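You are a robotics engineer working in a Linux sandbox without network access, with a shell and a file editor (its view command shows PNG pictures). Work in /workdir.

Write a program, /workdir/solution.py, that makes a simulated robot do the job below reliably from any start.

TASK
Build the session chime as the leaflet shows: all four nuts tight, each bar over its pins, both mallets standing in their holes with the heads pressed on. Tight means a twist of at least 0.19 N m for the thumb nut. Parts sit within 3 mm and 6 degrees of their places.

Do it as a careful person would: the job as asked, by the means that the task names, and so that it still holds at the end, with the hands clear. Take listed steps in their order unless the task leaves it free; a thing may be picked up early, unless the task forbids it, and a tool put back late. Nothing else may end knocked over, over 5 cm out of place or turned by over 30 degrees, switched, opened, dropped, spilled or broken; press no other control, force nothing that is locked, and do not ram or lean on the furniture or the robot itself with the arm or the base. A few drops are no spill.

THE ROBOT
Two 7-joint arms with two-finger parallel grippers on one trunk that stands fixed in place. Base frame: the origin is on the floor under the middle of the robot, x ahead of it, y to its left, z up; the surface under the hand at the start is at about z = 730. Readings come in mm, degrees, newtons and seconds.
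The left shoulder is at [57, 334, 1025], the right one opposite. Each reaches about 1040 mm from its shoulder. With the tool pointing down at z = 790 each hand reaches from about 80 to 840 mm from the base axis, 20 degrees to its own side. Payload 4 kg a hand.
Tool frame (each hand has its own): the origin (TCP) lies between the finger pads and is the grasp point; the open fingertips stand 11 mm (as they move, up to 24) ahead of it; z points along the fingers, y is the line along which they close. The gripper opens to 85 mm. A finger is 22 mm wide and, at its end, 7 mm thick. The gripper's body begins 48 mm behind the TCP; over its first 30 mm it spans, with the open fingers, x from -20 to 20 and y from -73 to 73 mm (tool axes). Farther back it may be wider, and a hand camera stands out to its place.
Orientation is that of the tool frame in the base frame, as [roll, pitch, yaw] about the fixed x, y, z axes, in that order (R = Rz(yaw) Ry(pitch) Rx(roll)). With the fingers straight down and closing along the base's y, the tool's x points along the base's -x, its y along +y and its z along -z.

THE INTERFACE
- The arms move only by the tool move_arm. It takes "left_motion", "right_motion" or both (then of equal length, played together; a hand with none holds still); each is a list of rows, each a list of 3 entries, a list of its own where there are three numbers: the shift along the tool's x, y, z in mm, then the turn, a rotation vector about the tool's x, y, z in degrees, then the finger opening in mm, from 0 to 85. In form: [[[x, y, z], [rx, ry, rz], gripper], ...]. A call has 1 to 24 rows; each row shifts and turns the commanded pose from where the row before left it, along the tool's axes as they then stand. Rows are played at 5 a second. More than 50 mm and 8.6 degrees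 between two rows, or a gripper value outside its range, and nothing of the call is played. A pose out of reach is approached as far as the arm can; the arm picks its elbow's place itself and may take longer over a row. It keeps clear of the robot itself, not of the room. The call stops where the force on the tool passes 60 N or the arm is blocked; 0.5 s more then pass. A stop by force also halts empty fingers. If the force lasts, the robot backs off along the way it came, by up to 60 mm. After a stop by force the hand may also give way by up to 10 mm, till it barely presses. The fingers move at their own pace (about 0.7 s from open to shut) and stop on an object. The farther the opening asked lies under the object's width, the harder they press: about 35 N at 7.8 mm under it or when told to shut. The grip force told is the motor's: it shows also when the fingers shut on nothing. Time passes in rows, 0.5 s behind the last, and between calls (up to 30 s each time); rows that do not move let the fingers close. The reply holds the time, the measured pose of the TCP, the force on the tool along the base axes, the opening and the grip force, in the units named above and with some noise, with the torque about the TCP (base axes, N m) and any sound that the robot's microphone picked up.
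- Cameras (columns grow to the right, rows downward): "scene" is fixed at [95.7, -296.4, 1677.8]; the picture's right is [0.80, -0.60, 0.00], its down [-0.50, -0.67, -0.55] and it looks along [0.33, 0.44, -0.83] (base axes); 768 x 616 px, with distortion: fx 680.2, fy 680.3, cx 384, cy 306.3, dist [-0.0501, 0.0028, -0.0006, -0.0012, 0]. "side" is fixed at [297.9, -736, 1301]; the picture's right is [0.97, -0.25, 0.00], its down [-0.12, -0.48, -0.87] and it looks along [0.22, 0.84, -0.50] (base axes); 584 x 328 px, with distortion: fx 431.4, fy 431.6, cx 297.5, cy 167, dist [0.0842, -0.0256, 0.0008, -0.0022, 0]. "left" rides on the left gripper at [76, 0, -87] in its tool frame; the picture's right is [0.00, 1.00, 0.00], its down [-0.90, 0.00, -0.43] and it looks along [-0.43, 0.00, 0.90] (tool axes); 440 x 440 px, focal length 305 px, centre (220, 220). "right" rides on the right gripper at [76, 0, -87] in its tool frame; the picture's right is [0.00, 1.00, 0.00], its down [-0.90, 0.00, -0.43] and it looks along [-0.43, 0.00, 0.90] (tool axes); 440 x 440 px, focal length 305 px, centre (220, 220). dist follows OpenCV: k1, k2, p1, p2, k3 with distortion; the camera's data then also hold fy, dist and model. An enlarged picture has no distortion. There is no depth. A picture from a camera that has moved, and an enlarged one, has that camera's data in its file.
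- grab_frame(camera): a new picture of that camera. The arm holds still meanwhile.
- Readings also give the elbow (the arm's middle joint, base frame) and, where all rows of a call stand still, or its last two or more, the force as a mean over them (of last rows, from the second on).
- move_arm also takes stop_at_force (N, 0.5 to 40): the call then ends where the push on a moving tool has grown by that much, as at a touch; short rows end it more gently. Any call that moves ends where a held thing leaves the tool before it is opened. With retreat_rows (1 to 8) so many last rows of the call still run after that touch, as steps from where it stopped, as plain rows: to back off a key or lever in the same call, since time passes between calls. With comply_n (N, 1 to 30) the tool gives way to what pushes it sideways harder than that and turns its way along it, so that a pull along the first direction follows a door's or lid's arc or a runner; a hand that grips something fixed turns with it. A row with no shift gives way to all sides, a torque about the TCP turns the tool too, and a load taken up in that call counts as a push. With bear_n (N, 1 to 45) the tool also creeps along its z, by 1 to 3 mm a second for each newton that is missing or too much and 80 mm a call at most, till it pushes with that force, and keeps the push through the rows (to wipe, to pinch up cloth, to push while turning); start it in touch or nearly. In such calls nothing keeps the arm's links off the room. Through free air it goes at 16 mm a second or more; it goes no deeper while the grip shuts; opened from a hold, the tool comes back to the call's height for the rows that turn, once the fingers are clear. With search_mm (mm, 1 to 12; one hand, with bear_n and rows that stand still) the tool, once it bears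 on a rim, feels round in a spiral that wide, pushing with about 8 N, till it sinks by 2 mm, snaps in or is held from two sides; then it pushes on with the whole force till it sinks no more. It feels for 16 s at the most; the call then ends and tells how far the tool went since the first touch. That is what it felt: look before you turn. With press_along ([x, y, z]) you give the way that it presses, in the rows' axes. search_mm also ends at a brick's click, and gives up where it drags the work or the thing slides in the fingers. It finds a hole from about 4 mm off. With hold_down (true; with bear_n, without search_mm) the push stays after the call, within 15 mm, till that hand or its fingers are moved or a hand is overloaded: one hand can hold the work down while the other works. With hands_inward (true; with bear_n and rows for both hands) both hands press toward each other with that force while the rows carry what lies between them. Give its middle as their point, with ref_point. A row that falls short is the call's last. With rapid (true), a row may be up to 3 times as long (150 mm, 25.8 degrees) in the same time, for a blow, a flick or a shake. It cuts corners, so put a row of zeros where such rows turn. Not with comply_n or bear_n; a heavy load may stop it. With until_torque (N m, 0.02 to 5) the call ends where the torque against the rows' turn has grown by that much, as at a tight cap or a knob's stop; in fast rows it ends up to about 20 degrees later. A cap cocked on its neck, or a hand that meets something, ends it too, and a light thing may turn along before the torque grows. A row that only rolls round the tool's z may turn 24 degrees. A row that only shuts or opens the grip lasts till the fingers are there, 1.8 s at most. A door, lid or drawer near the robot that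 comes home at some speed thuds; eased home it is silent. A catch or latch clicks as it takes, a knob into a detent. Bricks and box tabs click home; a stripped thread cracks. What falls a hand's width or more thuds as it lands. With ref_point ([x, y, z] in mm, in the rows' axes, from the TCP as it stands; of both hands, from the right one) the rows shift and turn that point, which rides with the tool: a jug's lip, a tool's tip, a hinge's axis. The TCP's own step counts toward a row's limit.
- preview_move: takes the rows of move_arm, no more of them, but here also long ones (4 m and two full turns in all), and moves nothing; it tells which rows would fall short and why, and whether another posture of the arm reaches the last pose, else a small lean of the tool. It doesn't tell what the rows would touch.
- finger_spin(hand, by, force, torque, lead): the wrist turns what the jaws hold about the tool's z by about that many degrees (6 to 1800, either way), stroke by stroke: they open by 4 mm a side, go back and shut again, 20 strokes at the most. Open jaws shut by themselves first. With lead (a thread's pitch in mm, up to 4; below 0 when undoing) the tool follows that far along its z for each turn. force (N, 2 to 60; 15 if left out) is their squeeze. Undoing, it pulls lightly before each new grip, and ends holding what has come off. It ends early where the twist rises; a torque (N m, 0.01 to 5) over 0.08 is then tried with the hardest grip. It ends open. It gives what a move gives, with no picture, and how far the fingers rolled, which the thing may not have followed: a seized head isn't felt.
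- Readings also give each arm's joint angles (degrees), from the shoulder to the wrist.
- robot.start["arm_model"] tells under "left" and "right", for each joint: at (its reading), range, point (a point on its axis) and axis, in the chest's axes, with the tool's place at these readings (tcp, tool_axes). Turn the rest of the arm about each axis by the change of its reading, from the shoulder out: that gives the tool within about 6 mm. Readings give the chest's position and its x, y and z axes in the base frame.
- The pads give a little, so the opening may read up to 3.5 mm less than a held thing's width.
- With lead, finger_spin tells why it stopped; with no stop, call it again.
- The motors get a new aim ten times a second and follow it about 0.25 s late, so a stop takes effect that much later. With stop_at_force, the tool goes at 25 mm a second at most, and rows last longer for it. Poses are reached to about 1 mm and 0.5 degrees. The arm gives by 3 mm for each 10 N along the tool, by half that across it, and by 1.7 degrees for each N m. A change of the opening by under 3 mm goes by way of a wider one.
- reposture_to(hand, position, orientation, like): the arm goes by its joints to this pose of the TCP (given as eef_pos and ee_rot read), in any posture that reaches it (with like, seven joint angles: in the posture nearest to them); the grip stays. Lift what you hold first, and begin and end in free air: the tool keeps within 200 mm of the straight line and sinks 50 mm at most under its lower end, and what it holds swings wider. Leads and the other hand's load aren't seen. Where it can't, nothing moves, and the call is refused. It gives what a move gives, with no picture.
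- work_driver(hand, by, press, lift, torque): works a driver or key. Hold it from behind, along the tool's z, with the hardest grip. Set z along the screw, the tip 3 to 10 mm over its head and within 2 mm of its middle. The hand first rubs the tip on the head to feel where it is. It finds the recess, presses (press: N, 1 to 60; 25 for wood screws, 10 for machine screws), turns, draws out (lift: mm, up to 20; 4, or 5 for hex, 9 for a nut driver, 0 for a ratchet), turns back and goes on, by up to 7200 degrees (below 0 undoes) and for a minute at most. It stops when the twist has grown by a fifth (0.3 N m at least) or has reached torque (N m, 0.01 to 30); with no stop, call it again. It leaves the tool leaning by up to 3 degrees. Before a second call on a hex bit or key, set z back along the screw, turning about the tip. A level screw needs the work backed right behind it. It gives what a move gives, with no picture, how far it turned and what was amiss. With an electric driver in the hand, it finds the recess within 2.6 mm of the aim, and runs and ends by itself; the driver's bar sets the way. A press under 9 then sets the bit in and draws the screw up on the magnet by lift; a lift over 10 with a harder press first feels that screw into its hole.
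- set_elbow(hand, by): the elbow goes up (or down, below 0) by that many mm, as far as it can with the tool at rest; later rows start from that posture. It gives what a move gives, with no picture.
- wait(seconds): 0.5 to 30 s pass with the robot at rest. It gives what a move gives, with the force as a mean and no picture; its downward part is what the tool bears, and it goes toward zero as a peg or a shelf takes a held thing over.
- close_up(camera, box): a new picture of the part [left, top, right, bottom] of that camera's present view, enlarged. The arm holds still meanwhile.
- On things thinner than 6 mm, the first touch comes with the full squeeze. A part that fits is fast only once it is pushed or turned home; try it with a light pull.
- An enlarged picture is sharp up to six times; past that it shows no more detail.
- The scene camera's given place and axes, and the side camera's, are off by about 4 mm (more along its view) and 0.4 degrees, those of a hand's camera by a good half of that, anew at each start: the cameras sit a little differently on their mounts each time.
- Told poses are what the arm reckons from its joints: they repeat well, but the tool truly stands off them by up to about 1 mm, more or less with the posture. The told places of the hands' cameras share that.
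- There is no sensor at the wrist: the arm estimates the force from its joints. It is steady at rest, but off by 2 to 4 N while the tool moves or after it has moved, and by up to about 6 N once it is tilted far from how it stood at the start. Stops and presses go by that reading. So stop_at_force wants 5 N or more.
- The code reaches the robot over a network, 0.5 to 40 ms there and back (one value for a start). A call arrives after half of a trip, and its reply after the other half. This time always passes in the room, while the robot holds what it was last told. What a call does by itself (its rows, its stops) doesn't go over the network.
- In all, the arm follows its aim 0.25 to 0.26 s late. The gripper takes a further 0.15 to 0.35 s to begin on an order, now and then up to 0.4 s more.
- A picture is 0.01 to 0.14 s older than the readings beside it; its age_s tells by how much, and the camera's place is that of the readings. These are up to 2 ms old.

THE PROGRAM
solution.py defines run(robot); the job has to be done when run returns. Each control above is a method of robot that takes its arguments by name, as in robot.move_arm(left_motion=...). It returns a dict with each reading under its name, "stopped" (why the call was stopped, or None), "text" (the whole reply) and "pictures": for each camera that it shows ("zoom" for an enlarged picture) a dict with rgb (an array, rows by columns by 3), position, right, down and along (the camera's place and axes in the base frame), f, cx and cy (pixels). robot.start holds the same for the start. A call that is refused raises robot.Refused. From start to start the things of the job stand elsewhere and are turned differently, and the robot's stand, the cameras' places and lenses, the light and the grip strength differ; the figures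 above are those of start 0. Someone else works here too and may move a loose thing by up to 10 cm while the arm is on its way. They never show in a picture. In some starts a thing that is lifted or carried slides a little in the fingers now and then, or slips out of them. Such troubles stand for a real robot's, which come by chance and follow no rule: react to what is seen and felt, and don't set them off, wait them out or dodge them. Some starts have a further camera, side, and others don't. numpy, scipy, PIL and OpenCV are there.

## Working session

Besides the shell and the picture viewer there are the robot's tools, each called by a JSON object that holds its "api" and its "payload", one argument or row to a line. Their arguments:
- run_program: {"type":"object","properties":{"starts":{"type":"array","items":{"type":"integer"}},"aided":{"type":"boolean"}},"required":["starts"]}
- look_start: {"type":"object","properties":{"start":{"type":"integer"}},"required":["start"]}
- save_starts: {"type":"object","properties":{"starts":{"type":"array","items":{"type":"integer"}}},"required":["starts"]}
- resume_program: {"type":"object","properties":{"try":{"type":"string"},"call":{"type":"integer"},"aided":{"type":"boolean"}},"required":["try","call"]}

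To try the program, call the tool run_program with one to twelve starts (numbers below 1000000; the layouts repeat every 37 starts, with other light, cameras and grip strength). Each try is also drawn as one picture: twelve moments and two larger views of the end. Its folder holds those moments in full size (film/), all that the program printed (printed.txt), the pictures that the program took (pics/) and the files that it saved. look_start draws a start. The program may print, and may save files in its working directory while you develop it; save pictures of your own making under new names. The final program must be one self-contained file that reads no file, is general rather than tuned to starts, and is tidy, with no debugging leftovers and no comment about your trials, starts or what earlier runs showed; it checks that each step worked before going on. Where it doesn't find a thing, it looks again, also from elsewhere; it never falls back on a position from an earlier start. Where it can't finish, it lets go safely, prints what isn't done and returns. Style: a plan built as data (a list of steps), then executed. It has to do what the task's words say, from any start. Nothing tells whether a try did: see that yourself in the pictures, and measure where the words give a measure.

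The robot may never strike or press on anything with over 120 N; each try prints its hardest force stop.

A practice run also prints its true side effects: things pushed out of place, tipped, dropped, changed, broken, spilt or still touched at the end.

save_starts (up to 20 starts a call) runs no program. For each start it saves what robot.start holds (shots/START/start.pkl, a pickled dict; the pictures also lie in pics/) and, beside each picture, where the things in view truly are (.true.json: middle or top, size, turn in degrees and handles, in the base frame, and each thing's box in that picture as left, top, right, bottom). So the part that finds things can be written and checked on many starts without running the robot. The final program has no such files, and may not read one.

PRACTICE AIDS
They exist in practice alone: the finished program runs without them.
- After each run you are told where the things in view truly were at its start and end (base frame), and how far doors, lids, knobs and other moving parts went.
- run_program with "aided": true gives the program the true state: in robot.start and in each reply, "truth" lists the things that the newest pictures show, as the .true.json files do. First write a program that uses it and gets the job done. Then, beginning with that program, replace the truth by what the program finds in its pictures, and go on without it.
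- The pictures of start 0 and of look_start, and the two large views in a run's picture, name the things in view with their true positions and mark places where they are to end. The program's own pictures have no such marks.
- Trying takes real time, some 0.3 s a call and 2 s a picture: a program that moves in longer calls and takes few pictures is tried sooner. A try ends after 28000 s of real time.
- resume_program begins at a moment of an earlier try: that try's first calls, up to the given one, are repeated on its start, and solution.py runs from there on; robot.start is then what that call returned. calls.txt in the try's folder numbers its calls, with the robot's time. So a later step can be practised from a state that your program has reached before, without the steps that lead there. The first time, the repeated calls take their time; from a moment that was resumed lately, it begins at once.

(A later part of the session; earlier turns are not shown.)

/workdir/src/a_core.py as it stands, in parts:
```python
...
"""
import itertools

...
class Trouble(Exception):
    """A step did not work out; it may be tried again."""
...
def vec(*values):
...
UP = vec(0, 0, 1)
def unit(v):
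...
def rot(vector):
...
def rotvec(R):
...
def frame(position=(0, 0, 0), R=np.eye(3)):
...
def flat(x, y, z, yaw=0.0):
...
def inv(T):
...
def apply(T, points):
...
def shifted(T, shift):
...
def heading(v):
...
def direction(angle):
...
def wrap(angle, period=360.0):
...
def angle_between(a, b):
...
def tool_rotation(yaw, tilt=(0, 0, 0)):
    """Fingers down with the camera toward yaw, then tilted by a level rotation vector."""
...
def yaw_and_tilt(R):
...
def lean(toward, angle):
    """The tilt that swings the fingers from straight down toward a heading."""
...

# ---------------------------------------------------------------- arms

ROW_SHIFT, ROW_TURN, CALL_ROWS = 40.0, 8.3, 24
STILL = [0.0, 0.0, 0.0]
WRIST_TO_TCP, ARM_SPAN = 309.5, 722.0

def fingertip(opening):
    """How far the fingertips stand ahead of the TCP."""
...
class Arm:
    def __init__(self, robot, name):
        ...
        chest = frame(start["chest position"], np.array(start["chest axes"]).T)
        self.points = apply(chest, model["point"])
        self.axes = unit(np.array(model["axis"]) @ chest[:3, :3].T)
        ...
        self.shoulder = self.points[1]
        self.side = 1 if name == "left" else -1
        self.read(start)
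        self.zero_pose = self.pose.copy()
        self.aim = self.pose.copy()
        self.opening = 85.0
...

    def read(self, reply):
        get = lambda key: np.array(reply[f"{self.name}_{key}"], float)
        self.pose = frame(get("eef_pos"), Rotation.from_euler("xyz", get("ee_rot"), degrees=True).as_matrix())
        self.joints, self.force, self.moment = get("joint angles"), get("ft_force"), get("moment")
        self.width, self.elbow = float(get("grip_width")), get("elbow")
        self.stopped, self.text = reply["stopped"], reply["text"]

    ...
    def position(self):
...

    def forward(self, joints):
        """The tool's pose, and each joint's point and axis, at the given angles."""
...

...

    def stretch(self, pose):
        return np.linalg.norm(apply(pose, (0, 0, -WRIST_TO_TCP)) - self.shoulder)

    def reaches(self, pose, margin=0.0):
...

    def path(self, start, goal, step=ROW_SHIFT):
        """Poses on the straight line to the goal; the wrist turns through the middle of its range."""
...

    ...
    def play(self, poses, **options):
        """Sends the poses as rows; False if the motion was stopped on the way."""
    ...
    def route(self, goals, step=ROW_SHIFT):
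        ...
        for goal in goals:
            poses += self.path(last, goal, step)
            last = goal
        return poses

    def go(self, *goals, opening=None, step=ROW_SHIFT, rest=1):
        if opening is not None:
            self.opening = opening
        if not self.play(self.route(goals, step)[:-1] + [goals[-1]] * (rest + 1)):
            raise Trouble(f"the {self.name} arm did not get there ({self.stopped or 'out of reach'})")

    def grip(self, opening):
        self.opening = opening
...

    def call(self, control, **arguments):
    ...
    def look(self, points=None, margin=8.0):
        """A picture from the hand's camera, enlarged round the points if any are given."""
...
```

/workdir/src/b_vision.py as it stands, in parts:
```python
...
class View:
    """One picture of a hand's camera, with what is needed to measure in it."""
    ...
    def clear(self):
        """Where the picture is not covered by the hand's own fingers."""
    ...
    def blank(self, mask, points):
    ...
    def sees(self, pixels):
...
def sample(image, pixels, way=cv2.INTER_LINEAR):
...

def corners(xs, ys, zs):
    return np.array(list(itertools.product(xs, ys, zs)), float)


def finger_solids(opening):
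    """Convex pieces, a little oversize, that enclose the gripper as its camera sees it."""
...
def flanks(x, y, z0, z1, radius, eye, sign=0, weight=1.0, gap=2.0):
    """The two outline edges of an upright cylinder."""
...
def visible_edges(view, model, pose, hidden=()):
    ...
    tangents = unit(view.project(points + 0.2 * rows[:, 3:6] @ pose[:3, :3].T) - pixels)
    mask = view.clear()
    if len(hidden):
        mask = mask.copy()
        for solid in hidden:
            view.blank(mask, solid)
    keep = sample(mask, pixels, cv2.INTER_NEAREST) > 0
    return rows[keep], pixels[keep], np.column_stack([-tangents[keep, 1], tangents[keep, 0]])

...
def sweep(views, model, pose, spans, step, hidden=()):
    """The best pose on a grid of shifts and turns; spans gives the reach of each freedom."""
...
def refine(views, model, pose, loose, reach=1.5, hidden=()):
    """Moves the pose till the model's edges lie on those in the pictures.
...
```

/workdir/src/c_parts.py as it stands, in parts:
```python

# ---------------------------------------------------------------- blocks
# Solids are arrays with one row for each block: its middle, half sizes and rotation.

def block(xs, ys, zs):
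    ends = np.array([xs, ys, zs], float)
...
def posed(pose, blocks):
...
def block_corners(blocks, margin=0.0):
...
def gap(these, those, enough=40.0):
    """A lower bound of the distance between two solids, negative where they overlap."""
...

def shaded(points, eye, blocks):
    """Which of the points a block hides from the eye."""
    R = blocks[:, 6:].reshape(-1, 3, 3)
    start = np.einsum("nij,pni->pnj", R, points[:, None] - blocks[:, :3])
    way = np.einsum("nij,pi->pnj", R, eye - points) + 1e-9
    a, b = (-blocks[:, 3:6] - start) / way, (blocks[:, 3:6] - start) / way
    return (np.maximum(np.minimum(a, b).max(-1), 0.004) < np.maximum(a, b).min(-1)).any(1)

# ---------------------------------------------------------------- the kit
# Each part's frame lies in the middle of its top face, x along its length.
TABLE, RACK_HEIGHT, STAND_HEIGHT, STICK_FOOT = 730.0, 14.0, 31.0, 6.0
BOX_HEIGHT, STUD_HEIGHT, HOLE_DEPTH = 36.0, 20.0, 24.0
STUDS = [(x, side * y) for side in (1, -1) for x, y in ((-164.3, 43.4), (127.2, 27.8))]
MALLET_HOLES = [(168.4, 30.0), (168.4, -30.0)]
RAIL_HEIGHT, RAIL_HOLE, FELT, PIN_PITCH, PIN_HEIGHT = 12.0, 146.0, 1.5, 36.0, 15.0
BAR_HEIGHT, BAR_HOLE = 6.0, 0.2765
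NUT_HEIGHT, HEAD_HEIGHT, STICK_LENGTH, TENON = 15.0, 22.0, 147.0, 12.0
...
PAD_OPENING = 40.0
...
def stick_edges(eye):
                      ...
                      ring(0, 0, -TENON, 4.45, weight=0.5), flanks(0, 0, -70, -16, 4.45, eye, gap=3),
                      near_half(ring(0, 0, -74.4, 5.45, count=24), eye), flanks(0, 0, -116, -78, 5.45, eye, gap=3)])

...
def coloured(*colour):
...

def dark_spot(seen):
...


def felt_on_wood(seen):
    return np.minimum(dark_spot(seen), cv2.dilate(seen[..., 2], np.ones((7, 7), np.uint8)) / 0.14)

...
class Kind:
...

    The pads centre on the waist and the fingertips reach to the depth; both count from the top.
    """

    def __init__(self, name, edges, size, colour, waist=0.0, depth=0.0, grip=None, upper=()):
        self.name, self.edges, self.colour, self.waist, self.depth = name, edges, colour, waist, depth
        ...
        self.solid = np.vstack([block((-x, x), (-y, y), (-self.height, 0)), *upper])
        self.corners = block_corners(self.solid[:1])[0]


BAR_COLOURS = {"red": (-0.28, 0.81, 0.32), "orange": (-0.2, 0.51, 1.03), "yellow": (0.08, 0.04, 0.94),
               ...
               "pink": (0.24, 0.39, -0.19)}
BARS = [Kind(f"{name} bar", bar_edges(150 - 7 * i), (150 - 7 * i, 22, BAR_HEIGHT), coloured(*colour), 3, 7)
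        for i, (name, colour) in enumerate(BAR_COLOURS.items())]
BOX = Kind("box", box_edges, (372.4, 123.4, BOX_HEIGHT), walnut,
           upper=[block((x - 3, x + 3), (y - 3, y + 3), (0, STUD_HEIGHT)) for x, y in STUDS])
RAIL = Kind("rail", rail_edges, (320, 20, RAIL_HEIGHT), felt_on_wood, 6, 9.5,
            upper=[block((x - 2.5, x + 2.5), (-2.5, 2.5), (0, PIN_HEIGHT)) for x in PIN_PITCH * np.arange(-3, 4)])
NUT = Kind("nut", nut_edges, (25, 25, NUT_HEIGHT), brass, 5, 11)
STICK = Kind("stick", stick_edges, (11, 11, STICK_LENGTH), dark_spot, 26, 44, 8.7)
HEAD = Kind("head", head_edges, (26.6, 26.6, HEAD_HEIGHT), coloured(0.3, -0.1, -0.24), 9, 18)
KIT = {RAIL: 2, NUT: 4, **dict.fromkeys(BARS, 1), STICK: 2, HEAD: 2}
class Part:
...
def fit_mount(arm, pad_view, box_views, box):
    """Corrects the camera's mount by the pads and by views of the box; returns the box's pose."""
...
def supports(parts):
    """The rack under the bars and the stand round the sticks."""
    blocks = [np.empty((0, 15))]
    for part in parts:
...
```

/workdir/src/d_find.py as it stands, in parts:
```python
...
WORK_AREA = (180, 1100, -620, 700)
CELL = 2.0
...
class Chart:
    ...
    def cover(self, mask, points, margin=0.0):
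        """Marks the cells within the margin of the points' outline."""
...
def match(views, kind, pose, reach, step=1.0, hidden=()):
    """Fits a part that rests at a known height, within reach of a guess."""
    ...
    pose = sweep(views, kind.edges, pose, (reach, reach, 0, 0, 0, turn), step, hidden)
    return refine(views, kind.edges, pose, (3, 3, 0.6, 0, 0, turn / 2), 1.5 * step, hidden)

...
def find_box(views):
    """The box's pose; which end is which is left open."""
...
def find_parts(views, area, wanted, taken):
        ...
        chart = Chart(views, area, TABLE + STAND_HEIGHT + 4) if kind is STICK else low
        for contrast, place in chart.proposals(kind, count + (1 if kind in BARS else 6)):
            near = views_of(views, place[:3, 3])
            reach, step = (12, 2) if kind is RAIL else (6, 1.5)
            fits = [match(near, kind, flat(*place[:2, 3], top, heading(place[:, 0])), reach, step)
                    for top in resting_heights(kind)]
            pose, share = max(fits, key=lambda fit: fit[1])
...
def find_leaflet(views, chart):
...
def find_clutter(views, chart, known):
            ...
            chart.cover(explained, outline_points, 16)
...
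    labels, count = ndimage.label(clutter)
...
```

View /workdir/v/a.png

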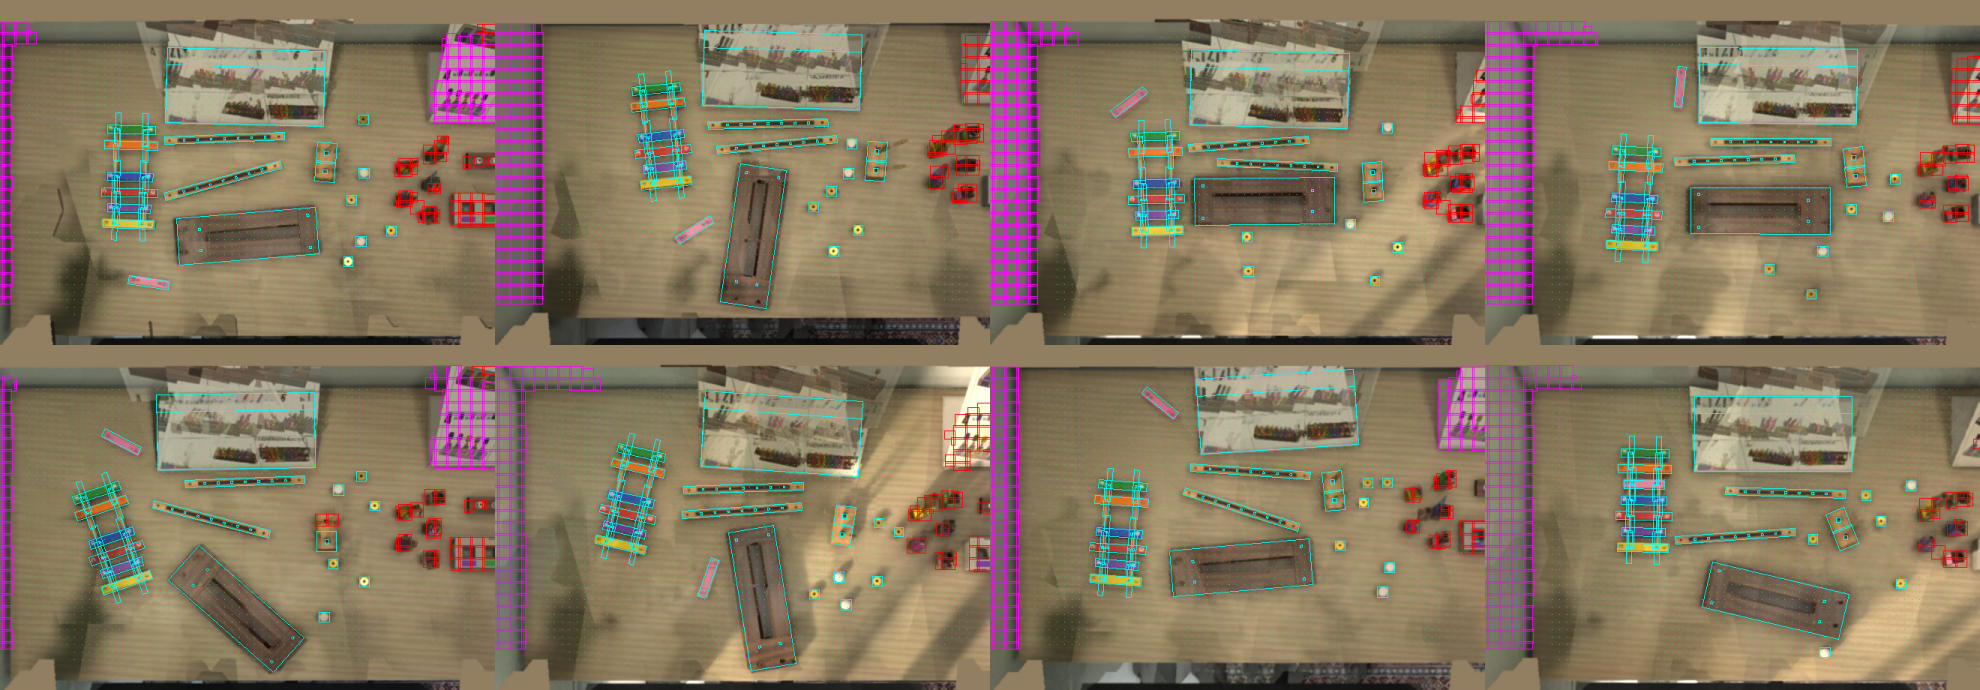

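```bash
cd /workdir && python3 - <<'E'
s=open('src/c_parts.py').read()
s=s.replace('''def dark_spot(seen):
    return cv2.morphologyEx(seen[..., 0], cv2.MORPH_BLACKHAT, np.ones((11, 11), np.uint8)) / 0.8


def felt_on_wood(seen):
    return np.minimum(dark_spot(seen), cv2''','''def black(seen):
    return seen[..., 0] / -1.1


def felt_on_wood(seen):
    dark_line = cv2.morphologyEx(seen[..., 0], cv2.MORPH_BLACKHAT, np.ones((11, 11), np.uint8))
    return np.minimum(dark_line / 0.8, cv2''').replace('dark_spot, 26','black, 26')
s=s.replace("coloured(*colour), 3, 7)","coloured(*colour), 3, 6,\n             holes=BAR_HOLE * (150 - 7 * i))")
s=s.replace("felt_on_wood, 6, 9.5,","felt_on_wood, 6, 9.5, holes=RAIL_HOLE,")
s=s.replace("grip=None, upper=()):","grip=None, holes=0.0, upper=()):")
s=s.replace("        self.corners = block_corners(self.solid[:1])[0]\n","        self.corners = block_corners(self.solid[:1])[0]\n        self.mouths = corners((-holes, holes), (0,), (-self.height,))\n")
s=s.replace("both count from the top.\n","both count from the top.\n    The mouths are the points underneath that have to meet their pins or holes.\n")
s=s.replace("flanks(0, 0, -116, -78, 5.45, eye, gap=3)","flanks(0, 0, -144, -78, 5.45, eye, gap=3)")
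a=s.index('def shaded');b=s.index('# ---------------------------------------------------------------- the kit')
shaded=s[a:b];s=s[:a]+s[b:]
a=s.index('# ---------------------------------------------------------------- blocks');b=s.index('# ---------------------------------------------------------------- the kit')
blocks=s[a:b];s=s[:a]+s[b:]
s=s.replace('np.empty((0, 15))','NOTHING')
open('src/c_parts.py','w').write(s)

s=open('src/a_core.py').read()
blocks=blocks.replace('def block(xs','NOTHING = np.empty((0, 15))\n\n\ndef corners(xs, ys, zs):\n    return np.array(list(itertools.product(xs, ys, zs)), float)\n\n\ndef block(xs')
shaded=shaded.replace('''    R = blocks[:, 6:].reshape(-1, 3, 3)
''','''    middle, size = points.mean(0), np.ptp(points, axis=0).max() + 150
    blocks = blocks[np.linalg.norm(blocks[:, :3] - middle, axis=1) - np.linalg.norm(blocks[:, 3:6], axis=1) < size]
    R, half = blocks[:, 6:].reshape(-1, 3, 3), blocks[:, 3:6] - 0.4
''').replace('(-blocks[:, 3:6] - start) / way, (blocks[:, 3:6] - start) / way','(-half - start) / way, (half - start) / way').replace('0.004','0.012')
s=s.replace('# ---------------------------------------------------------------- arms',blocks+shaded+'# ---------------------------------------------------------------- arms')
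s=s.replace('''        self.side = 1 if name == "left" else -1
''','''        self.side = 1 if name == "left" else -1
        self.bias = np.zeros(3)
''').replace('frame(get("eef_pos"), Rot','frame(get("eef_pos") - self.bias,\n                          Rot')
s=s.replace('WRIST_TO_TCP, ARM_SPAN = 309.5, 722.0','WRIST_TO_TCP, ARM_SPAN = 309.5, 728.0')
a=s.index('    def forward(');b=s.index('    def stretch')
s=s[:a]+s[b:]
a=s.index('        self.points = apply(chest');b=s.index('        self.side =')
s=s[:a]+'        self.shoulder = apply(chest, model["point"][1])\n'+s[b:]
s=s.replace('        self.zero_pose = self.pose.copy()\n','')
s=s.replace('''            poses += self.path(last, goal, step)
''','''            poses += self.path(last, goal, step)[:-1] + [goal, goal]
''').replace("self.route(goals, step)[:-1] + [goals[-1]] * (rest + 1)","self.route(goals, step) + [goals[-1]]").replace(", step=ROW_SHIFT, rest=1):",", step=ROW_SHIFT):")
s=s.replace('''    def grip(self, opening):''','''    def settle(self, goal, points, tolerance=0.45):
        """Goes to the goal and corrects till the points, given in the tool's frame, stand over their places."""
        self.go(goal, step=15)
        for _ in range(6):
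            miss = apply(goal, points) - apply(self.pose, points)
            if np.linalg.norm(miss[:, :2], axis=1).max() < tolerance:
                return
            askew = np.linalg.norm(miss[0, :2] - miss[-1, :2]) > 1.3 * tolerance
            turn = rot(0.8 * rotvec(goal[:3, :3] @ self.pose[:3, :3].T) * askew)
            aim = frame(self.aim[:3, 3] + 0.8 * miss.mean(0), turn @ self.aim[:3, :3])
            self.play([shifted(aim, 2 * UP), aim, aim, aim])

    def feel(self, shift, force=7.0, step=2.0):
        """Moves slowly by the shift; True if the hand touched something on the way."""
        goal = shifted(self.aim, shift)
        return not self.play(self.route([goal], step), stop_at_force=force)

    def grip(self, opening):''')
open('src/a_core.py','w').write(s)

s=open('src/b_vision.py').read()
s=s.replace('''def corners(xs, ys, zs):
    return np.array(list(itertools.product(xs, ys, zs)), float)


''','')
s=s.replace('''    mask = view.clear()
    if len(hidden):
        mask = mask.copy()
        for solid in hidden:
            view.blank(mask, solid)
    keep = sample(mask, pixels, cv2.INTER_NEAREST) > 0
''','''    keep = view.sees(pixels) & (apply(inv(view.camera), points)[:, 2] > 20)
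    if len(hidden) and keep.any():
        keep[keep] = ~shaded(points[keep], view.camera[:3, 3], hidden)
''')
open('src/b_vision.py','w').write(s)
s=open('src/d_find.py').read()
s=s.replace('np.empty((0, 15))','NOTHING').replace('(1 if kind in BARS else 6)','(1 if kind in BARS else 12 if kind is STICK else 6)')
s=s.replace('(3, 3, 0.6, 0, 0, turn / 2)','(3, 3, 0.7, 0, 0, turn / 2)')
s=s.replace("clutter = ndimage.binary_opening(odd & (explained == 0) & (chart.points[..., 0] > 290), np.ones((8, 8)))","clutter = ndimage.binary_closing(odd, np.ones((3, 3))) & (explained == 0) & (chart.points[..., 0] > 290)\n    clutter = ndimage.binary_opening(clutter, np.ones((8, 8)))")
s=s.replace('''flat(*place[:2, 3], top, heading(place[:, 0])), reach, step)
''','''flat(*place[:2, 3], top, heading(place[:, 0])), reach, step, stand)
''').replace('''            reach, step = (12, 2)''','''            stand = posed(flat(*place[:2, 3], TABLE), block((-20, 20), (-20, 20), (0, STAND_HEIGHT * (kind is STICK))))
            reach, step = (12, 2)''')
open('src/d_find.py','w').write(s)
E
cat > src/e_plan.py <<'E'


# ---------------------------------------------------------------- grips

TABLE_TOP = block((150, 1300), (-1000, 1000), (TABLE - 40, TABLE))
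TILTS = (5, 9, 13, 17, 22, 28, 34, 40, 46, 52)
TWIST_LIMIT, LIFT, LOOK_OVER = 125.0, 45.0, 60.0


@functools.lru_cache(None)
def hand_solid(opening):
    """The fingertips (the first two blocks), and a little oversize the gripper, camera and wrist."""
    tip, half, knuckle = fingertip(opening), opening / 2, 67 + 0.11 * opening
    fingers = [block(xs, side * (half + vec(0, thickness)), tip - vec(*zs))
               for xs, thickness, zs in (((-11, 11), 7, (0, 9)), ((-11, 11), 14, (9, 38)), ((-16, 16), 33, (35, 56)))
               for side in (-1, 1)]
    return np.vstack(fingers + [block((-23, 23), (-knuckle, knuckle), (-84, min(tip - 54, -42))),
                                block((-66, 50), (-54, 54), (-190, -76)), block((45, 106), (-28, 28), (-125, -62)),
                                block((40, 112), (-50, 50), (-200, -100)), block((-54, 54), (-54, 54), (-365, -190))])


def backed(tool, distance):
    return tool @ frame((0, 0, -distance))


class Grip:
    """A way to take hold of a part: held is the part's pose in the tool's frame once it is gripped."""

    def __init__(self, arm, part, R, offset=0.0):
        kind, self.arm, self.part = part.kind, arm, part
        yaw, tilt = yaw_and_tilt(R)
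        along = np.cross(R[:, 1], part.pose[:3, 2])
        aligned = part.pose[:3, :3] @ rot((0, 0, heading(part.pose[:3, :3].T @ along)))
        turn = heading(part.pose[:3, :3].T @ along)
        skew = 0.0 if kind.round else wrap(turn, 180)
        roll = np.degrees(np.arcsin(abs(R[:, 1] @ part.pose[:3, 2])))
        spare = 18 if kind.round else 9 if abs(skew) < 1 else 16
        self.opening = round(kind.grip / np.cos(np.radians(skew)) + 14 * np.tan(np.radians(abs(skew))) + spare)
        tips = block_corners(hand_solid(kind.grip)[:2]) @ R.T
        lowest, upper = tips[..., 2].min(), tips[..., 2].min(1).max() - 7 * np.sin(np.radians(roll)) * 0
        waist = apply(part.pose, (offset, 0, -kind.waist))
        top = waist[2] + kind.waist
        floor = TABLE if top - kind.height < TABLE + RACK_HEIGHT + 3 else top - kind.height
        height = max(top - kind.depth - upper, floor + 1.2 + 0.08 * roll - lowest)
        self.bite = top - height - upper
        self.tool = frame(waist + R[:, 2] * (height - waist[2]) / R[2, 2], R)
        gripped = frame(R=aligned) if kind.round else frame(R=part.pose[:3, :3] @ rot((0, 0, skew)))
        self.held = inv(self.tool) @ shifted(gripped, waist - apply(gripped, (offset, 0, -kind.waist)))
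        self.relative = inv(part.pose) @ self.tool
        self.roll, self.skew = roll, abs(skew)
        self.cost = (0.5 * np.linalg.norm(tilt) + 1.5 * roll + 0.4 * self.skew + 0.15 * abs(offset)
                     + 3 * max(0, min(kind.depth, 5) - self.bite) + posture_cost(arm, self.tool))


def posture_cost(arm, tool):
    return (0.12 * max(0, abs(arm.twist(tool)) - 45) + 0.25 * max(0, arm.stretch(tool) - ARM_SPAN + 25)
            + 0.03 * max(0, -arm.side * tool[1, 3]))


def within_range(arm, *tools):
    return all(arm.reaches(tool) for tool in tools) and abs(arm.twist(tools[0])) < TWIST_LIMIT


def grips(arm, part):
    """All grips within the arm's range: from straight above, or leaning out toward a far part."""
    kind, azimuth, axis = part.kind, arm.azimuth(part.pose[:3, 3]), part.pose[:3, 0]
    leaning = [(azimuth + aside, tilt) for tilt in TILTS for aside in (0, -20, 20, -40, 40)]
    level_jaws = [tool_rotation(toward, lean(toward, tilt)) for toward, tilt in leaning]
    if kind.round:
        rotations, offsets = [tool_rotation(azimuth + yaw) for yaw in range(-120, 121, 15)] + level_jaws, [0]
    else:
        lengthwise = azimuth + wrap(heading(axis) - azimuth, 180)
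        rotations, offsets = [], (0, -35, 35, -70, 70) if kind is RAIL else (0, -12, 12)
        for toward, tilt in [(0, 0)] + leaning + [(lengthwise, tilt) for tilt in TILTS]:
            z = tool_rotation(0, lean(toward, tilt))[:, 2]
            for y in np.outer((-1, 1), unit(np.cross(z, axis))):
                rotations.append(np.column_stack([np.cross(y, z), y, z]))
        if kind in BARS and part.pose[2, 3] < TABLE + RACK_HEIGHT:
            rotations += [R for R in level_jaws if abs(R[:, 1] @ axis) < 0.78]
    found = [Grip(arm, part, R, offset) for R in rotations if abs(R[2, 1]) < 0.36 for offset in offsets
             if arm.reaches(frame(apply(part.pose, (offset, 0, 0)), R), -25)]
    return [grip for grip in found
            if grip.bite > 2.8 and within_range(arm, grip.tool, shifted(grip.tool, LIFT * UP),
                                                backed(grip.tool, kind.depth + LOOK_OVER))]


def room(tool, opening, obstacles, standoffs=(0, 25, 60)):
    """The hand's least distance from the obstacles on its way in along its axis."""
    hand = hand_solid(opening)
    return min(min(gap(posed(backed(tool, standoff), hand), obstacles, 10) for standoff in standoffs),
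               gap(posed(tool, hand[4:]), TABLE_TOP, 10))


def cheapest(options, extra_cost):
    """The option with the least cost, where the extra part of it is dear to work out; and that cost."""
    best, least = None, np.inf
    for cost, option in sorted(options, key=lambda pair: pair[0]):
        if cost >= least:
            break
        total = cost + extra_cost(option)
        if total < least:
            best, least = option, total
    return best, least


def crowding(distance, least=0.3):
    return np.inf if distance < least else 1.5 * max(0, 8 - distance)


def placing(arm, kind, held, goal, rise, obstacles):
    """The best of the part's equivalent poses at the goal for this hold, and its cost."""
    options = []
    for turn in range(0, 360, 15 if kind.round else 180):
        pose = goal @ flat(0, 0, 0, turn)
        tool = pose @ inv(held)
        if within_range(arm, tool, shifted(tool, rise * UP), backed(tool, kind.depth + LOOK_OVER)):
            options.append((posture_cost(arm, tool) + 0.01 * abs(arm.twist(tool)), pose))
    return cheapest(options, lambda pose: 0.5 * crowding(room(pose @ inv(held), kind.grip + 5, obstacles), -1))


def aimed(arm, point, distance, yaw, tilt):
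    """The tool's pose that shows the point a little above the middle of the hand camera's picture."""
    R = tool_rotation(yaw, tilt)
    camera = frame(R=R) @ arm.told_mount
    return frame(point - distance * camera[:3, :3] @ unit(vec(0, -0.17, 1)) - camera[:3, 3], R)


def drawn_in(arm, tool, height):
    """The pose raised to that height, and drawn toward the shoulder as far as the reach asks."""
    tool = frame((*tool[:2, 3], max(height, tool[2, 3])), tool[:3, :3])
    for _ in range(60):
        if arm.stretch(tool) < ARM_SPAN:
            break
        tool = shifted(tool, -5 * direction(arm.azimuth(tool[:3, 3])))
    return tool


def safe_way(arm, goal, solid, obstacles):
    """Goals that lead up, across and down to the goal, as low as clears the obstacles; and by how much."""
    start, best = arm.aim, (None, -np.inf)
    clearance = lambda poses, enough: min(gap(posed(pose, solid), obstacles, enough) for pose in poses)
    for rise in (0, 15, 30, 50, 75, 105, 140, 180, 230):
        height = max(start[2, 3], goal[2, 3]) + rise
        up, over = drawn_in(arm, start, height), drawn_in(arm, goal, height)
        ends = clearance(arm.path(start, up, 20) + arm.path(over, goal, 20), 6)
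        middle = vec(420, np.clip((up[1, 3] + over[1, 3]) / 2, -250, 250), height)
        for turning in ([], [frame(middle, up[:3, :3]), frame(middle, over[:3, :3])]):
            goals = [up] + turning + [over]
            across = [up] + [pose for a, b in zip(goals, goals[1:]) for pose in arm.path(a, b, 20)]
            margin = min(clearance(across, 16), 16 + 4 * min(ends - 2, 0))
            if margin >= 16:
                return goals + [goal], margin
            if margin > best[1] + 1:
                best = goals + [goal], margin
    return best
E
sed -i 's/^import itertools$/import functools\nimport itertools\nfrom collections import namedtuple/' src/a_core.py
cat > src/f_job.py <<'E'


# ---------------------------------------------------------------- the plan

# seat: the part's pose in the box's frame. entry: how far above it the part meets its pins or hole.
# hover: the height from which the hand camera sees both the part and its place.
Step = namedtuple("Step", "title kind seat entry hover")


def make_plan(box):
    """The leaflet's steps in their order."""
    def between(a, b, height):
        return flat(*(vec(*a) + b) / 2, height, heading(vec(*b) - a))

    def from_the_left(points):
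        return sorted(points, key=lambda point: -apply(box, (*point, 0))[1])

    rails = [between(*STUDS[i:i + 2], RAIL_HEIGHT) for i in (0, 2)]
    pins = [[apply(rail, (PIN_PITCH * i, 0, 0))[:2] for rail in rails] for i in range(-3, 4)]
    holes, stick_top = from_the_left(MALLET_HOLES), STICK_LENGTH - HOLE_DEPTH
    return ([Step(f"rail {i + 1}", RAIL, seat, STUD_HEIGHT, 28) for i, seat in enumerate(rails)]
            + [Step(f"thumb nut {i + 1}", NUT, flat(*stud, RAIL_HEIGHT + NUT_HEIGHT), STUD_HEIGHT - RAIL_HEIGHT, 33)
               for i, stud in enumerate(from_the_left(STUDS))]
            + [Step(bar.name, bar, between(*pair, RAIL_HEIGHT + FELT + BAR_HEIGHT), PIN_HEIGHT - FELT, 26)
               for bar, pair in zip(BARS, pins)]
            + [Step(f"mallet stick {i + 1}", STICK, flat(*hole, stick_top), HOLE_DEPTH, 44)
               for i, hole in enumerate(holes)]
            + [Step(f"mallet head {i + 1}", HEAD, flat(*hole, stick_top - TENON + HEAD_HEIGHT), TENON, 42)
               for i, hole in enumerate(holes)])


# ---------------------------------------------------------------- the bench: what is where, and getting about

SURVEY = {"left": (380, 120), "right": (-360, -110)}


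class Bench:
    def __init__(self, robot):
        self.arms = [Arm(robot, name) for name in ("left", "right")]
        self.views = [View(robot.start["pictures"][arm.name], arm) for arm in self.arms]
        self.box = None
        self.loose, self.fitted = [], {}
        self.fixtures, self.clutter, self.bare = NOTHING, NOTHING, None
        self.load = None

    def fitted_parts(self):
        return [Part(kind, self.box.pose @ pose) for kind, pose in self.fitted.values()]

    def solids(self, without=None):
        things = [self.box] + self.fitted_parts() + self.loose if self.box else []
        return np.vstack([self.fixtures] + [thing.solid for thing in things if thing is not without])

    def rest_pose(self, arm):
        return frame((270, 420 * arm.side, 1100), tool_rotation(0))

    def obstacles(self, arm, without=None):
        other = posed(self.rest_pose(self.arms[arm is self.arms[0]]), hand_solid(85))
        return np.vstack([self.solids(without), self.clutter, other])

    def park(self, arm):
        if np.linalg.norm(arm.position - self.rest_pose(arm)[:3, 3]) > 15:
            self.move(arm, self.rest_pose(arm))

    def travel(self, arm, goal, opening=None):
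        """Takes the hand to the goal, with the other one out of the way."""
        self.park(self.arms[arm is self.arms[0]])
        self.move(arm, goal, opening)

    def move(self, arm, goal, opening=None):
        load = self.load if self.load and self.load.arm is arm else None
        solid = hand_solid(round(max(arm.width, opening or 0)))
        obstacles = self.obstacles(arm)
        if load:
            solid = np.vstack([solid, posed(load.held, load.kind.solid)])
        goals, margin = safe_way(arm, goal, solid, np.vstack([obstacles, TABLE_TOP]))
        trace_way(goals, margin)
        if margin < 0:
            raise Trouble("no free way for the hand")
        arm.go(*goals, opening=opening, step=30 if load else ROW_SHIFT)

    def viewpoint(self, arm, point, distance, twist=0.0):
        """A pose in reach and in the clear from which to see the point, or None."""
        azimuth = arm.azimuth(point)
        for tilt, more in itertools.product((0, 10, 20, 30, 40, 50), (0, 60)):
            tool = aimed(arm, point, distance + more, azimuth - 22 * arm.side + twist, lean(azimuth, tilt))
            if arm.reaches(tool, 8) and gap(posed(tool, hand_solid(85)), self.obstacles(arm)) > 25:
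                return tool
        return None

    def nearest_arm(self, point):
        return min(self.arms, key=lambda arm: np.linalg.norm((point - arm.shoulder)[:2]))

    # Looking round

    def scan(self, shift=0.0):
        """Pictures of the whole table from high above it."""
        for arm in self.arms:
            outer, inner = SURVEY[arm.name]
            for x, y, z, tilt in ((385, outer, 1120, 12), (600, outer, 1100, 32), (600, inner, 1100, 32),
                                  (385, inner, 1120, 12)):
                self.travel(arm, frame((x - shift, y - shift * arm.side, z), tool_rotation(0, lean(0, tilt))))
                self.views.append(arm.look())
                dump(self.views[-1], "survey")

    def box_views(self, arm, twists):
        views = []
        for end, turns in zip((-150, 150), (twists, twists[::-1])):
            for twist in turns:
                tool = self.viewpoint(arm, apply(self.box.pose, (end, 0, 0)), 290, twist)
                if tool is not None:
                    self.travel(arm, tool, None if self.load else PAD_OPENING)
                    views.append(arm.look(apply(self.box.pose, corners((end - 45, end + 45), (-62, 62), (0,)))))
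                    dump(views[-1], "box")
        return views

    def calibrate(self, arm):
        """Corrects the arm's camera and level by the box; returns the box's pose as that arm sees it."""
        views = self.box_views(arm, (-80, 80))
        pads = arm.look(apply(arm.pose, corners((11,), (-28, 28), (-15, 21))), 4)
        dump(pads, "fing")
        fits = []
        for flip in (0, 180):
            pose = sweep(views, box_edges, self.box.pose @ flat(0, 0, 0, flip), (8, 8, 0, 0, 0, 2), 1.5)
            pose = fit_mount(arm, pads, views, pose)
            fits.append((refine(views, box_edges, pose, (1, 1, 1, 0, 0, 0.5))[1], pose, arm.mount_error))
        log("calibration", arm.name, [round(fit[0], 2) for fit in fits])
        share, pose, arm.mount_error = max(fits, key=lambda fit: fit[0])
        if share < 0.35:
            raise Trouble("the box is not where it was seen")
        return pose

    def survey(self):
        self.scan()
        pose, share = find_box(self.views)
        if share < 0.25:
            self.scan(60)
            pose, share = find_box(self.views)
        if pose is None:
            raise Trouble("the box was not found")
        self.box = Part(BOX, pose)
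        self.take_stock()
        for arm in self.arms[::-1]:
            seen = self.calibrate(arm)
            if arm is self.arms[-1]:
                self.box.pose = flat(*seen[:2, 3], TABLE + BOX_HEIGHT, heading(seen[:, 0]))
            self.box.pose[:3, :3] = rot((0, 0, wrap(heading(seen[:, 0]) - heading(self.box.pose[:, 0])) / 2)) @ self.box.pose[:3, :3]
            arm.bias = seen[:3, 3] - self.box.pose[:3, 3]
            arm.pose, arm.aim = shifted(arm.pose, -arm.bias), shifted(arm.aim, -arm.bias)
            log("box", arm.name, show(seen), "bias", arm.bias.round(2))
        self.take_stock()
        if len(self.loose) < sum(KIT.values()):
            self.scan(70)
            self.take_stock()

    def take_stock(self):
        self.loose, chart = find_parts(self.views, WORK_AREA, KIT, self.box.solid)
        self.fixtures = np.vstack([find_leaflet(self.views, chart), supports(self.loose)])
        self.clutter, self.bare = find_clutter(self.views, chart, self.solids())
        log("stock", [(p.kind.name[:4], *p.pose[:3, 3].round().astype(int).tolist(), round(float(p.merit), 2)) for p in self.loose])

    def search(self, kind, point):
        """Looks for a part that is not where it was: round the point first, then all over the table."""
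        views, point = [], vec(*point[:2], TABLE)
        arm = self.nearest_arm(point)
        area = (point[0] - 220, point[0] + 220, point[1] - 220, point[1] + 220)
        for twist in (0, 70, -70):
            tool = self.viewpoint(arm, point, 380, twist)
            if tool is not None:
                self.travel(arm, tool, 85)
                views.append(arm.look())
                dump(views[-1], "search")
            if len(views) > 1 and self.add_found(views, area, kind):
                return
        self.views = views
        self.scan()
        if not self.add_found(self.views, WORK_AREA, kind):
            raise Trouble(f"a {kind.name} was not found")

    def add_found(self, views, area, kind):
        parts, _ = find_parts(views, area, {kind: 1}, self.solids())
        log("search", kind.name, [(show(p.pose), p.merit) for p in parts])
        self.loose += parts
        return bool(parts)

    # The box

    def chime_edges(self, eye):
        """The edges of the box and its rails, but for those that the fitted parts cover."""
        solids = {title: posed(pose, kind.solid) for title, (kind, pose) in self.fitted.items()}
        models = [(None, box_edges, np.eye(4))]
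        models += [(title, kind.edges, pose) for title, (kind, pose) in self.fitted.items() if kind is RAIL]
        edges = []
        for title, model, pose in models:
            rows = model(apply(inv(pose), eye))
            rows[:, :3], rows[:, 3:6] = apply(pose, rows[:, :3]), rows[:, 3:6] @ pose[:3, :3].T
            others = np.vstack([NOTHING] + [solid for name, solid in solids.items() if name != title])
            edges.append(rows[~shaded(rows[:, :3], eye, others)])
        return np.vstack(edges)

    def check_box(self, view, hidden):
        """Updates the box's pose from a close picture; False if the box is not there."""
        model = functools.lru_cache(1)(lambda *eye: self.chime_edges(vec(*eye)))
        edges = lambda eye: model(*np.round(eye / 5) * 5)
        pose, share = refine([view], edges, self.box.pose, (1.2, 1.2, 0.4, 0, 0, 0.15), 2.0, hidden)
        log("box check %.2f" % share, show(inv(self.box.pose) @ pose))
        if share > 0.35:
            self.box.pose = pose
        return share > 0.35


# ---------------------------------------------------------------- the work

class Load:
    """A part in a hand, with its pose in the tool's frame."""

    def __init__(self, arm, kind, held):
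        self.arm, self.kind, self.held = arm, kind, held

    @property
    def pose(self):
        return self.arm.pose @ self.held

    def in_hand(self):
        return self.kind.grip - 5 < self.arm.width < self.kind.grip + 7


NUT_TORQUE, NUT_PITCH, NUT_TURN = 0.28, 1.0, 2170.0


class Builder(Bench):
    def __init__(self, robot):
        super().__init__(robot)
        self.missing = []

    def carry_out(self, step):
        for _ in range(10):
            try:
                while self.missing:
                    self.search(*self.missing.pop())
                self.pick_up(self.choose_grip(step))
                if self.goal_for(self.load, step)[0] is None:
                    self.set_down(step)
                    continue
                self.place(step)
                return True
            except Trouble as trouble:
                note(f"{step.title}: {trouble}")
                self.recover(step)
        return False

    def recover(self, step):
        if self.load and self.load.in_hand():
            self.set_down(step)
        elif self.load:
            self.missing.append((self.load.kind, self.load.pose[:3, 3]))
            self.load = None

    # Choosing

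    def goal_for(self, load, step):
        """The pose in which the load can be put on its seat as it is held, or None; and the cost."""
        if step.kind is NUT and (np.hypot(*load.held[:2, 3]) > 1.5 or angle_between(load.held[:3, 2], -UP) > 3):
            return None, np.inf
        return placing(load.arm, step.kind, load.held, self.box.pose @ step.seat, step.hover, self.obstacles(load.arm))

    def choose_grip(self, step):
        goal = apply(self.box.pose, step.seat[:3, 3])
        options = [(grip.cost + 0.02 * np.linalg.norm(part.pose[:3, 3] - goal), grip)
                   for part in self.loose if part.kind is step.kind for arm in self.arms for grip in grips(arm, part)]
        obstacles = {(id(grip.arm), id(grip.part)): grip for _, grip in options}
        obstacles = {key: self.obstacles(grip.arm, grip.part) for key, grip in obstacles.items()}

        def extra_cost(grip):
            cost = crowding(room(grip.tool, grip.opening, obstacles[id(grip.arm), id(grip.part)]))
            if cost == np.inf:
                return cost
            direct = self.goal_for(Load(grip.arm, step.kind, grip.held), step)[1]
            return cost + min(direct, np.inf if step.kind is STICK else 45)

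        grip, cost = cheapest(options, extra_cost)
        if grip is None:
            raise Trouble(f"no {step.kind.name} can be gripped")
        log("GRIP", step.title, grip.arm.name, show(grip.part.pose), "cost %.0f/%.0f roll %.0f skew %.0f bite %.1f of %d" % (grip.cost, cost, grip.roll, grip.skew, grip.bite, len(options)))
        return grip

    # Picking up

    def sight(self, arm, part, reach):
        """Measures a loose part from close by."""
        view = arm.look(apply(part.pose, part.kind.corners), reach + 5)
        dump(view, "sight", (part.kind.name, part.pose))
        pose, share = match([view], part.kind, part.pose, reach, 1.0, self.solids(part))
        log("sight %.2f" % share, show(inv(part.pose) @ pose))
        if share < 0.45:
            self.loose.remove(part)
            self.missing.append((part.kind, part.pose[:3, 3]))
            arm.go(backed(arm.aim, part.kind.depth + 10))
            raise Trouble(f"the {part.kind.name} is not where it was")
        part.pose = pose

    def pick_up(self, grip):
        arm, part, kind = grip.arm, grip.part, grip.part.kind
        self.travel(arm, backed(grip.tool, kind.depth + LOOK_OVER), grip.opening)
        self.sight(arm, part, 8)
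        standoff = kind.depth + 14
        arm.go(backed(part.pose @ grip.relative, standoff), step=20)
        self.sight(arm, part, 3)
        tool = part.pose @ grip.relative
        arm.settle(backed(tool, standoff), [(0, 0, 20)], 0.45 if kind is NUT else 0.9)
        if arm.feel(standoff * tool[:3, 2], step=3):
            short = (tool[:3, 3] - arm.position) @ tool[:3, 2]
            arm.go(backed(arm.aim, 1.2 if short < 2.5 else standoff))
            if short >= 2.5:
                raise Trouble("the fingers met something on the way in")
        self.sight(arm, part, 2)
        held = inv(arm.pose) @ part.pose @ grip.relative @ grip.held
        arm.grip(0)
        self.loose.remove(part)
        self.load = Load(arm, kind, held)
        if not self.load.in_hand():
            arm.grip(grip.opening)
            arm.go(backed(arm.aim, standoff))
            raise Trouble("the fingers did not close on the part")
        arm.go(shifted(arm.aim, 12 * UP), step=4)
        arm.go(shifted(arm.aim, (LIFT - 12) * UP), step=15)
        self.measure_load(roll=grip.roll, slide=6 + 0.3 * grip.skew)

    def measure_load(self, also=(), roll=0.0, slide=5.0):
        """Finds how the part lies in the hand now; the picture also shows the given points."""
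        load = self.load
        if not load.in_hand():
            raise Trouble("the part slipped out")
        view = load.arm.look(np.vstack([apply(load.pose, load.kind.corners), *also]), 12)
        dump(view, "held", (load.kind.name, load.held))
        edges, turn = load.kind.edges, 0 if load.kind.round else 1.5
        for spans, step in (((slide, 0, 3, 0, 4, 0), 1.0), ((24, 0, 12, 0, 24, 0), 2.5)):
            pose = view.tool @ load.held
            if roll > 2:
                pose = sweep([view], edges, pose, (0, 3, 3, 0, 0, 0), 1.0)
            pose = sweep([view], edges, pose, spans, step)
            pose, share = refine([view], edges, pose, (2, 1, 2, 1.5 + roll, 2, turn), 1.5 * step + roll / 6)
            log("held %.2f" % share, show(inv(view.tool @ load.held) @ pose), "H", show(inv(view.tool) @ pose)[0])
            if share > 0.55:
                load.held = inv(view.tool) @ pose
                return view
        raise Trouble("cannot tell how the part lies in the hand")

    # Putting down

    def let_go(self):
        arm, kind = self.load.arm, self.load.kind
        self.load = None
        arm.grip(kind.grip + (12 if kind.round else 5))
        arm.go(backed(arm.aim, kind.depth + 8), step=8)
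        arm.go(backed(arm.aim, LOOK_OVER - 8), opening=45)

    def set_down(self, step):
        """Puts the load on a bare spot from which it can be taken to its seat with a better grip."""
        load, kind = self.load, self.load.kind
        arm, obstacles = load.arm, self.obstacles(load.arm)
        upright = lambda point, height: frame(point + height * UP, tool_rotation(0))
        goal = apply(self.box.pose, step.seat[:3, 3])
        takers = [other for other in self.arms if other.reaches(upright(goal, 80))] or [self.nearest_arm(goal)]
        spots = self.bare[(np.round(self.bare[:, :2] / CELL) % 15 == 0).all(1)] * (1, 1, 0) + (TABLE + kind.height) * UP
        options = []
        for spot in spots:
            if spot[0] > 290 and any(other.reaches(upright(spot, 90), 25) for other in takers):
                for turn in (0, -30, 30, -60, 60, 90):
                    yaw = heading(load.pose[:, 0]) + arm.azimuth(spot) - arm.azimuth(arm.position) + turn
                    cost = np.linalg.norm(spot - arm.position) + 0.3 * np.linalg.norm(spot - goal) + abs(turn)
                    options.append((cost, (spot, yaw)))

        def extra_cost(option):
            pose = flat(*option[0], option[1])
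            tool = pose @ inv(load.held)
            fine = (within_range(arm, tool, shifted(tool, LIFT * UP)) and gap(posed(pose, kind.solid), obstacles) > 32
                    and all(gap(posed(upright(option[0], 15) @ flat(0, 0, 0, -option[1] + turn), hand_solid(45)), obstacles) > 12
                            for turn in (0, 180))
                    and room(tool, kind.grip + 12, obstacles) > 8
                    and apply(pose, kind.corners)[:, 0].min() > 260)
            return 4 * posture_cost(arm, tool) if fine else np.inf

        option, _ = cheapest(options, extra_cost)
        if option is None:
            raise Trouble("no free spot on the table")
        pose = flat(*option[0], option[1])
        log("SET DOWN", show(pose))
        self.travel(arm, shifted(pose @ inv(load.held), 25 * UP))
        arm.feel(-29 * UP, 6)
        if not load.in_hand():
            raise Trouble("the part slipped out")
        self.loose.append(Part(kind, flat(*load.pose[:2, 3], pose[2, 3], heading(load.pose[:, 0]))))
        self.let_go()

    def seat_now(self, step, view):
        """The seat's pose as this picture shows it."""
        hidden = posed(self.load.pose, step.kind.solid)
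        if step.kind is not HEAD:
            if not self.check_box(view, hidden):
                raise Trouble("the box is not where it was")
            return self.box.pose @ step.seat
        stick = self.box.pose @ step.seat @ frame((0, 0, TENON - HEAD_HEIGHT))
        hidden = np.vstack([hidden, self.box.solid])
        stick = sweep([view], stick_edges, stick, (4, 4, 0, 0, 0, 0), 0.7, hidden)
        stick, share = refine([view], stick_edges, stick, (2, 2, 0.3, 1.2, 1.2, 0), 1.5, hidden)
        log("stick %.2f" % share, show(inv(self.box.pose @ step.seat) @ stick))
        if share < 0.4:
            raise Trouble("the stick is not where it was")
        return frame(apply(stick, (0, 0, -TENON)) + HEAD_HEIGHT * UP, self.box.pose[:3, :3])

    def place(self, step):
        load, kind = self.load, step.kind
        arm = load.arm
        goal = self.goal_for(load, step)[0]
        turned = inv(self.box.pose @ step.seat) @ goal
        self.travel(arm, shifted(goal @ inv(load.held), step.hover * UP))
        for attempt in range(3):
            place = apply(goal, corners((-20, 20), (-20, 20), (-kind.height - (45 if kind is HEAD else 0),)))
            view = self.measure_load([place])
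            goal = self.seat_now(step, view) @ turned
            if self.goal_for(load, step)[0] is None:
                raise Trouble("the part has slid too far in the fingers")
            tool = goal @ inv(load.held)
            arm.settle(shifted(tool, (step.entry + 3) * UP), apply(load.held, kind.mouths))
            if self.insert(step, tool):
                break
            arm.go(shifted(arm.aim, (tool[2, 3] + step.hover - arm.aim[2, 3]) * UP), step=8)
        else:
            raise Trouble("the part does not go onto its seat")
        if kind is NUT:
            self.tighten(arm)
        self.let_go()
        self.inspect(arm, step, goal)

    def insert(self, step, tool):
        """Lowers the part till it rests; True if it went in."""
        arm, kind = self.load.arm, step.kind
        rest = {NUT: step.entry - 2, HEAD: step.entry - 6}.get(kind, 0.0)
        arm.feel((tool[2, 3] + rest - 4 - arm.aim[2, 3]) * UP, step=1.2 if kind in (NUT, HEAD) else 2.0)
        if not self.load.in_hand():
            raise Trouble("the part slipped out")
        left = arm.position[2] - tool[2, 3] - rest
        log("INSERT left %.1f" % left, (arm.position - tool[:3, 3])[:2].round(2))
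        if left > (1.3 if kind is NUT else 3.0):
            return False
        if kind is HEAD:
            arm.feel(-14 * UP, 14, 0.8)
            log("PRESS left %.1f" % (arm.position[2] - tool[2, 3]), "snap" in arm.text)
        return True

    def tighten(self, arm):
        """Runs the nut down till the twist has risen."""
        turned = 0.0
        while turned < 2 * NUT_TURN:
            arm.call("finger_spin", by=900, force=20, torque=NUT_TORQUE, lead=NUT_PITCH)
            turned += abs(arm.reply["fingers rolled"])
            if arm.stopped:
                break
        log("SPIN", turned, arm.stopped)
        arm.opening = arm.width

    def inspect(self, arm, step, goal):
        kind = step.kind
        view = arm.look(apply(goal, kind.corners), 10)
        dump(view, "placed", (kind.name, goal))
        hidden = self.solids()
        pose = sweep([view], kind.edges, goal, (3, 3, 3 if kind.round else 0, 0, 0, 0), 1.0, hidden)
        pose, share = refine([view], kind.edges, pose, (2, 2, 2, 1.5, 1.5, 0 if kind.round else 1), 1.5, hidden)
        off = inv(goal) @ pose
        log("PLACED", step.title, "%.2f" % share, show(off))
        self.fitted[step.title] = kind, step.seat


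def run(robot):
    robot = Counted(robot)
    builder = Builder(robot)
    builder.survey()
    for step in make_plan(builder.box.pose):
        if not builder.carry_out(step):
            note("not done:", step.title)
            break
    for arm in builder.arms:
        builder.park(arm)
    finish(builder)
E
sed -i 's/        self.stopped, self.text = reply\["stopped"\], reply\["text"\]/        self.stopped, self.text, self.reply = reply["stopped"], reply["text"], reply/' src/a_core.py
cat > src/dev.py <<'E'


import pickle, time as _time
_LOG=open('log.txt','w'); _T0=_time.time(); _N=[0]; _EL=[0,0]
def log(*a):
    print(*a,file=_LOG,flush=True)
def note(*a):
    log('NOTE',*a); print(f'#{_N[0]}',*a)
def show(T): return np.round(T[:3,3],1).tolist(),np.round(rotvec(T[:3,:3]),1).tolist()
def trace_way(goals,margin): log('  way',len(goals),'z %.0f margin %.0f'%(goals[0][2,3],margin))
def trace(arm,what):
    y,t=yaw_and_tilt(arm.pose[:3,:3]); _EL[0]=max(_EL[0],arm.elbow[1]); _EL[1]=min(_EL[1],arm.elbow[1])
    heard=[l for l in arm.text.split('\n') if l.startswith('heard')]
    log(f'  #{_N[0]} {arm.name[0]}',np.round(arm.position,1).tolist(),'yaw %.1f tilt %.1f'%(y,np.linalg.norm(t)),'F',arm.force.tolist(),'w',arm.width,'el',np.round(arm.elbow).astype(int).tolist(),'j7 %.0f'%arm.joints[6],what or '',(arm.stopped or '')[:90],*heard)
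class Counted:
    def __init__(s,r):
        s._r=r; s.start=r.start; s.Refused=r.Refused
        if 'truth' in r.start: pickle.dump(r.start['truth'],open('truth.pkl','wb'))
    def __getattr__(s,n):
        f=getattr(s._r,n)
        def g(**k):
            _N[0]+=1
            r=f(**k); s.last=r
            return r
        return g
def dump(view,tag,extra=None):
    pickle.dump(dict(pic=view.picture,tool=view.tool,width=view.opening,hand=view.arm.name,mount=view.arm.told_mount,err=view.arm.mount_error,extra=extra),open(f'v{_N[0]:04d}_{tag}.pkl','wb'))
def finish(b):
    print('fitted',len(b.fitted),'real %.0f s'%(_time.time()-_T0),'cpu %.0f'%_time.process_time(),'elbows',_EL)
E
echo > src/x_none.py; ./mk x_none; python3 t14.py | sed 's/; red.*; pin/; pin/'
```

```text
009_start1 24s 152 box 0.51 E3 -0; rai 0.68/0.14; nut 0.86/0.26; pin 0.85/0.22; sti 0.72/0.27; hea 0.61/0.34
009_start4 22s 175 box 0.59 E2 -0; rai 0.65/0.17; nut 0.85/0.25; pin 0.83/0.26; sti 0.77/0.43; hea 0.60/0.24
009_start5 23s 169 box 0.72 E0 -0; rai 0.71/0.21; nut 0.70/0.09; pin 0.88/0.28; sti 0.72/0.26; hea 0.55/0.19
009_start7 24s 178 box 0.49 E1 -0; rai 0.65/0.20; nut 0.80/0.25; pin 0.74/0.16; sti 0.71/0.27; hea 0.59/0.26
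009_start8 22s 144 box 0.75 E2 -0; rai 0.62/0.18; nut 0.81/0.28; pin 0.87/0.27; sti 0.59/0.26; hea 0.62/0.38
009_start11 20s 167 box 0.74 E1 0; rai 0.63/0.15; nut 0.73/0.23; pin 0.85/0.26; sti 0.71/0.30; hea 0.52/0.24
009_start17 22s 160 box 0.66 E1 -0; rai 0.62/0.15; nut 0.85/0.25; pin 0.85/0.18; sti 0.73/0.29; hea 0.65/0.22
009_start18 23s 158 box 0.59 E2 -0; rai 0.58/0.11; nut 0.75/0.17; pin 0.93/0.26; sti 0.66/0.25; hea 0.55/0.27
```

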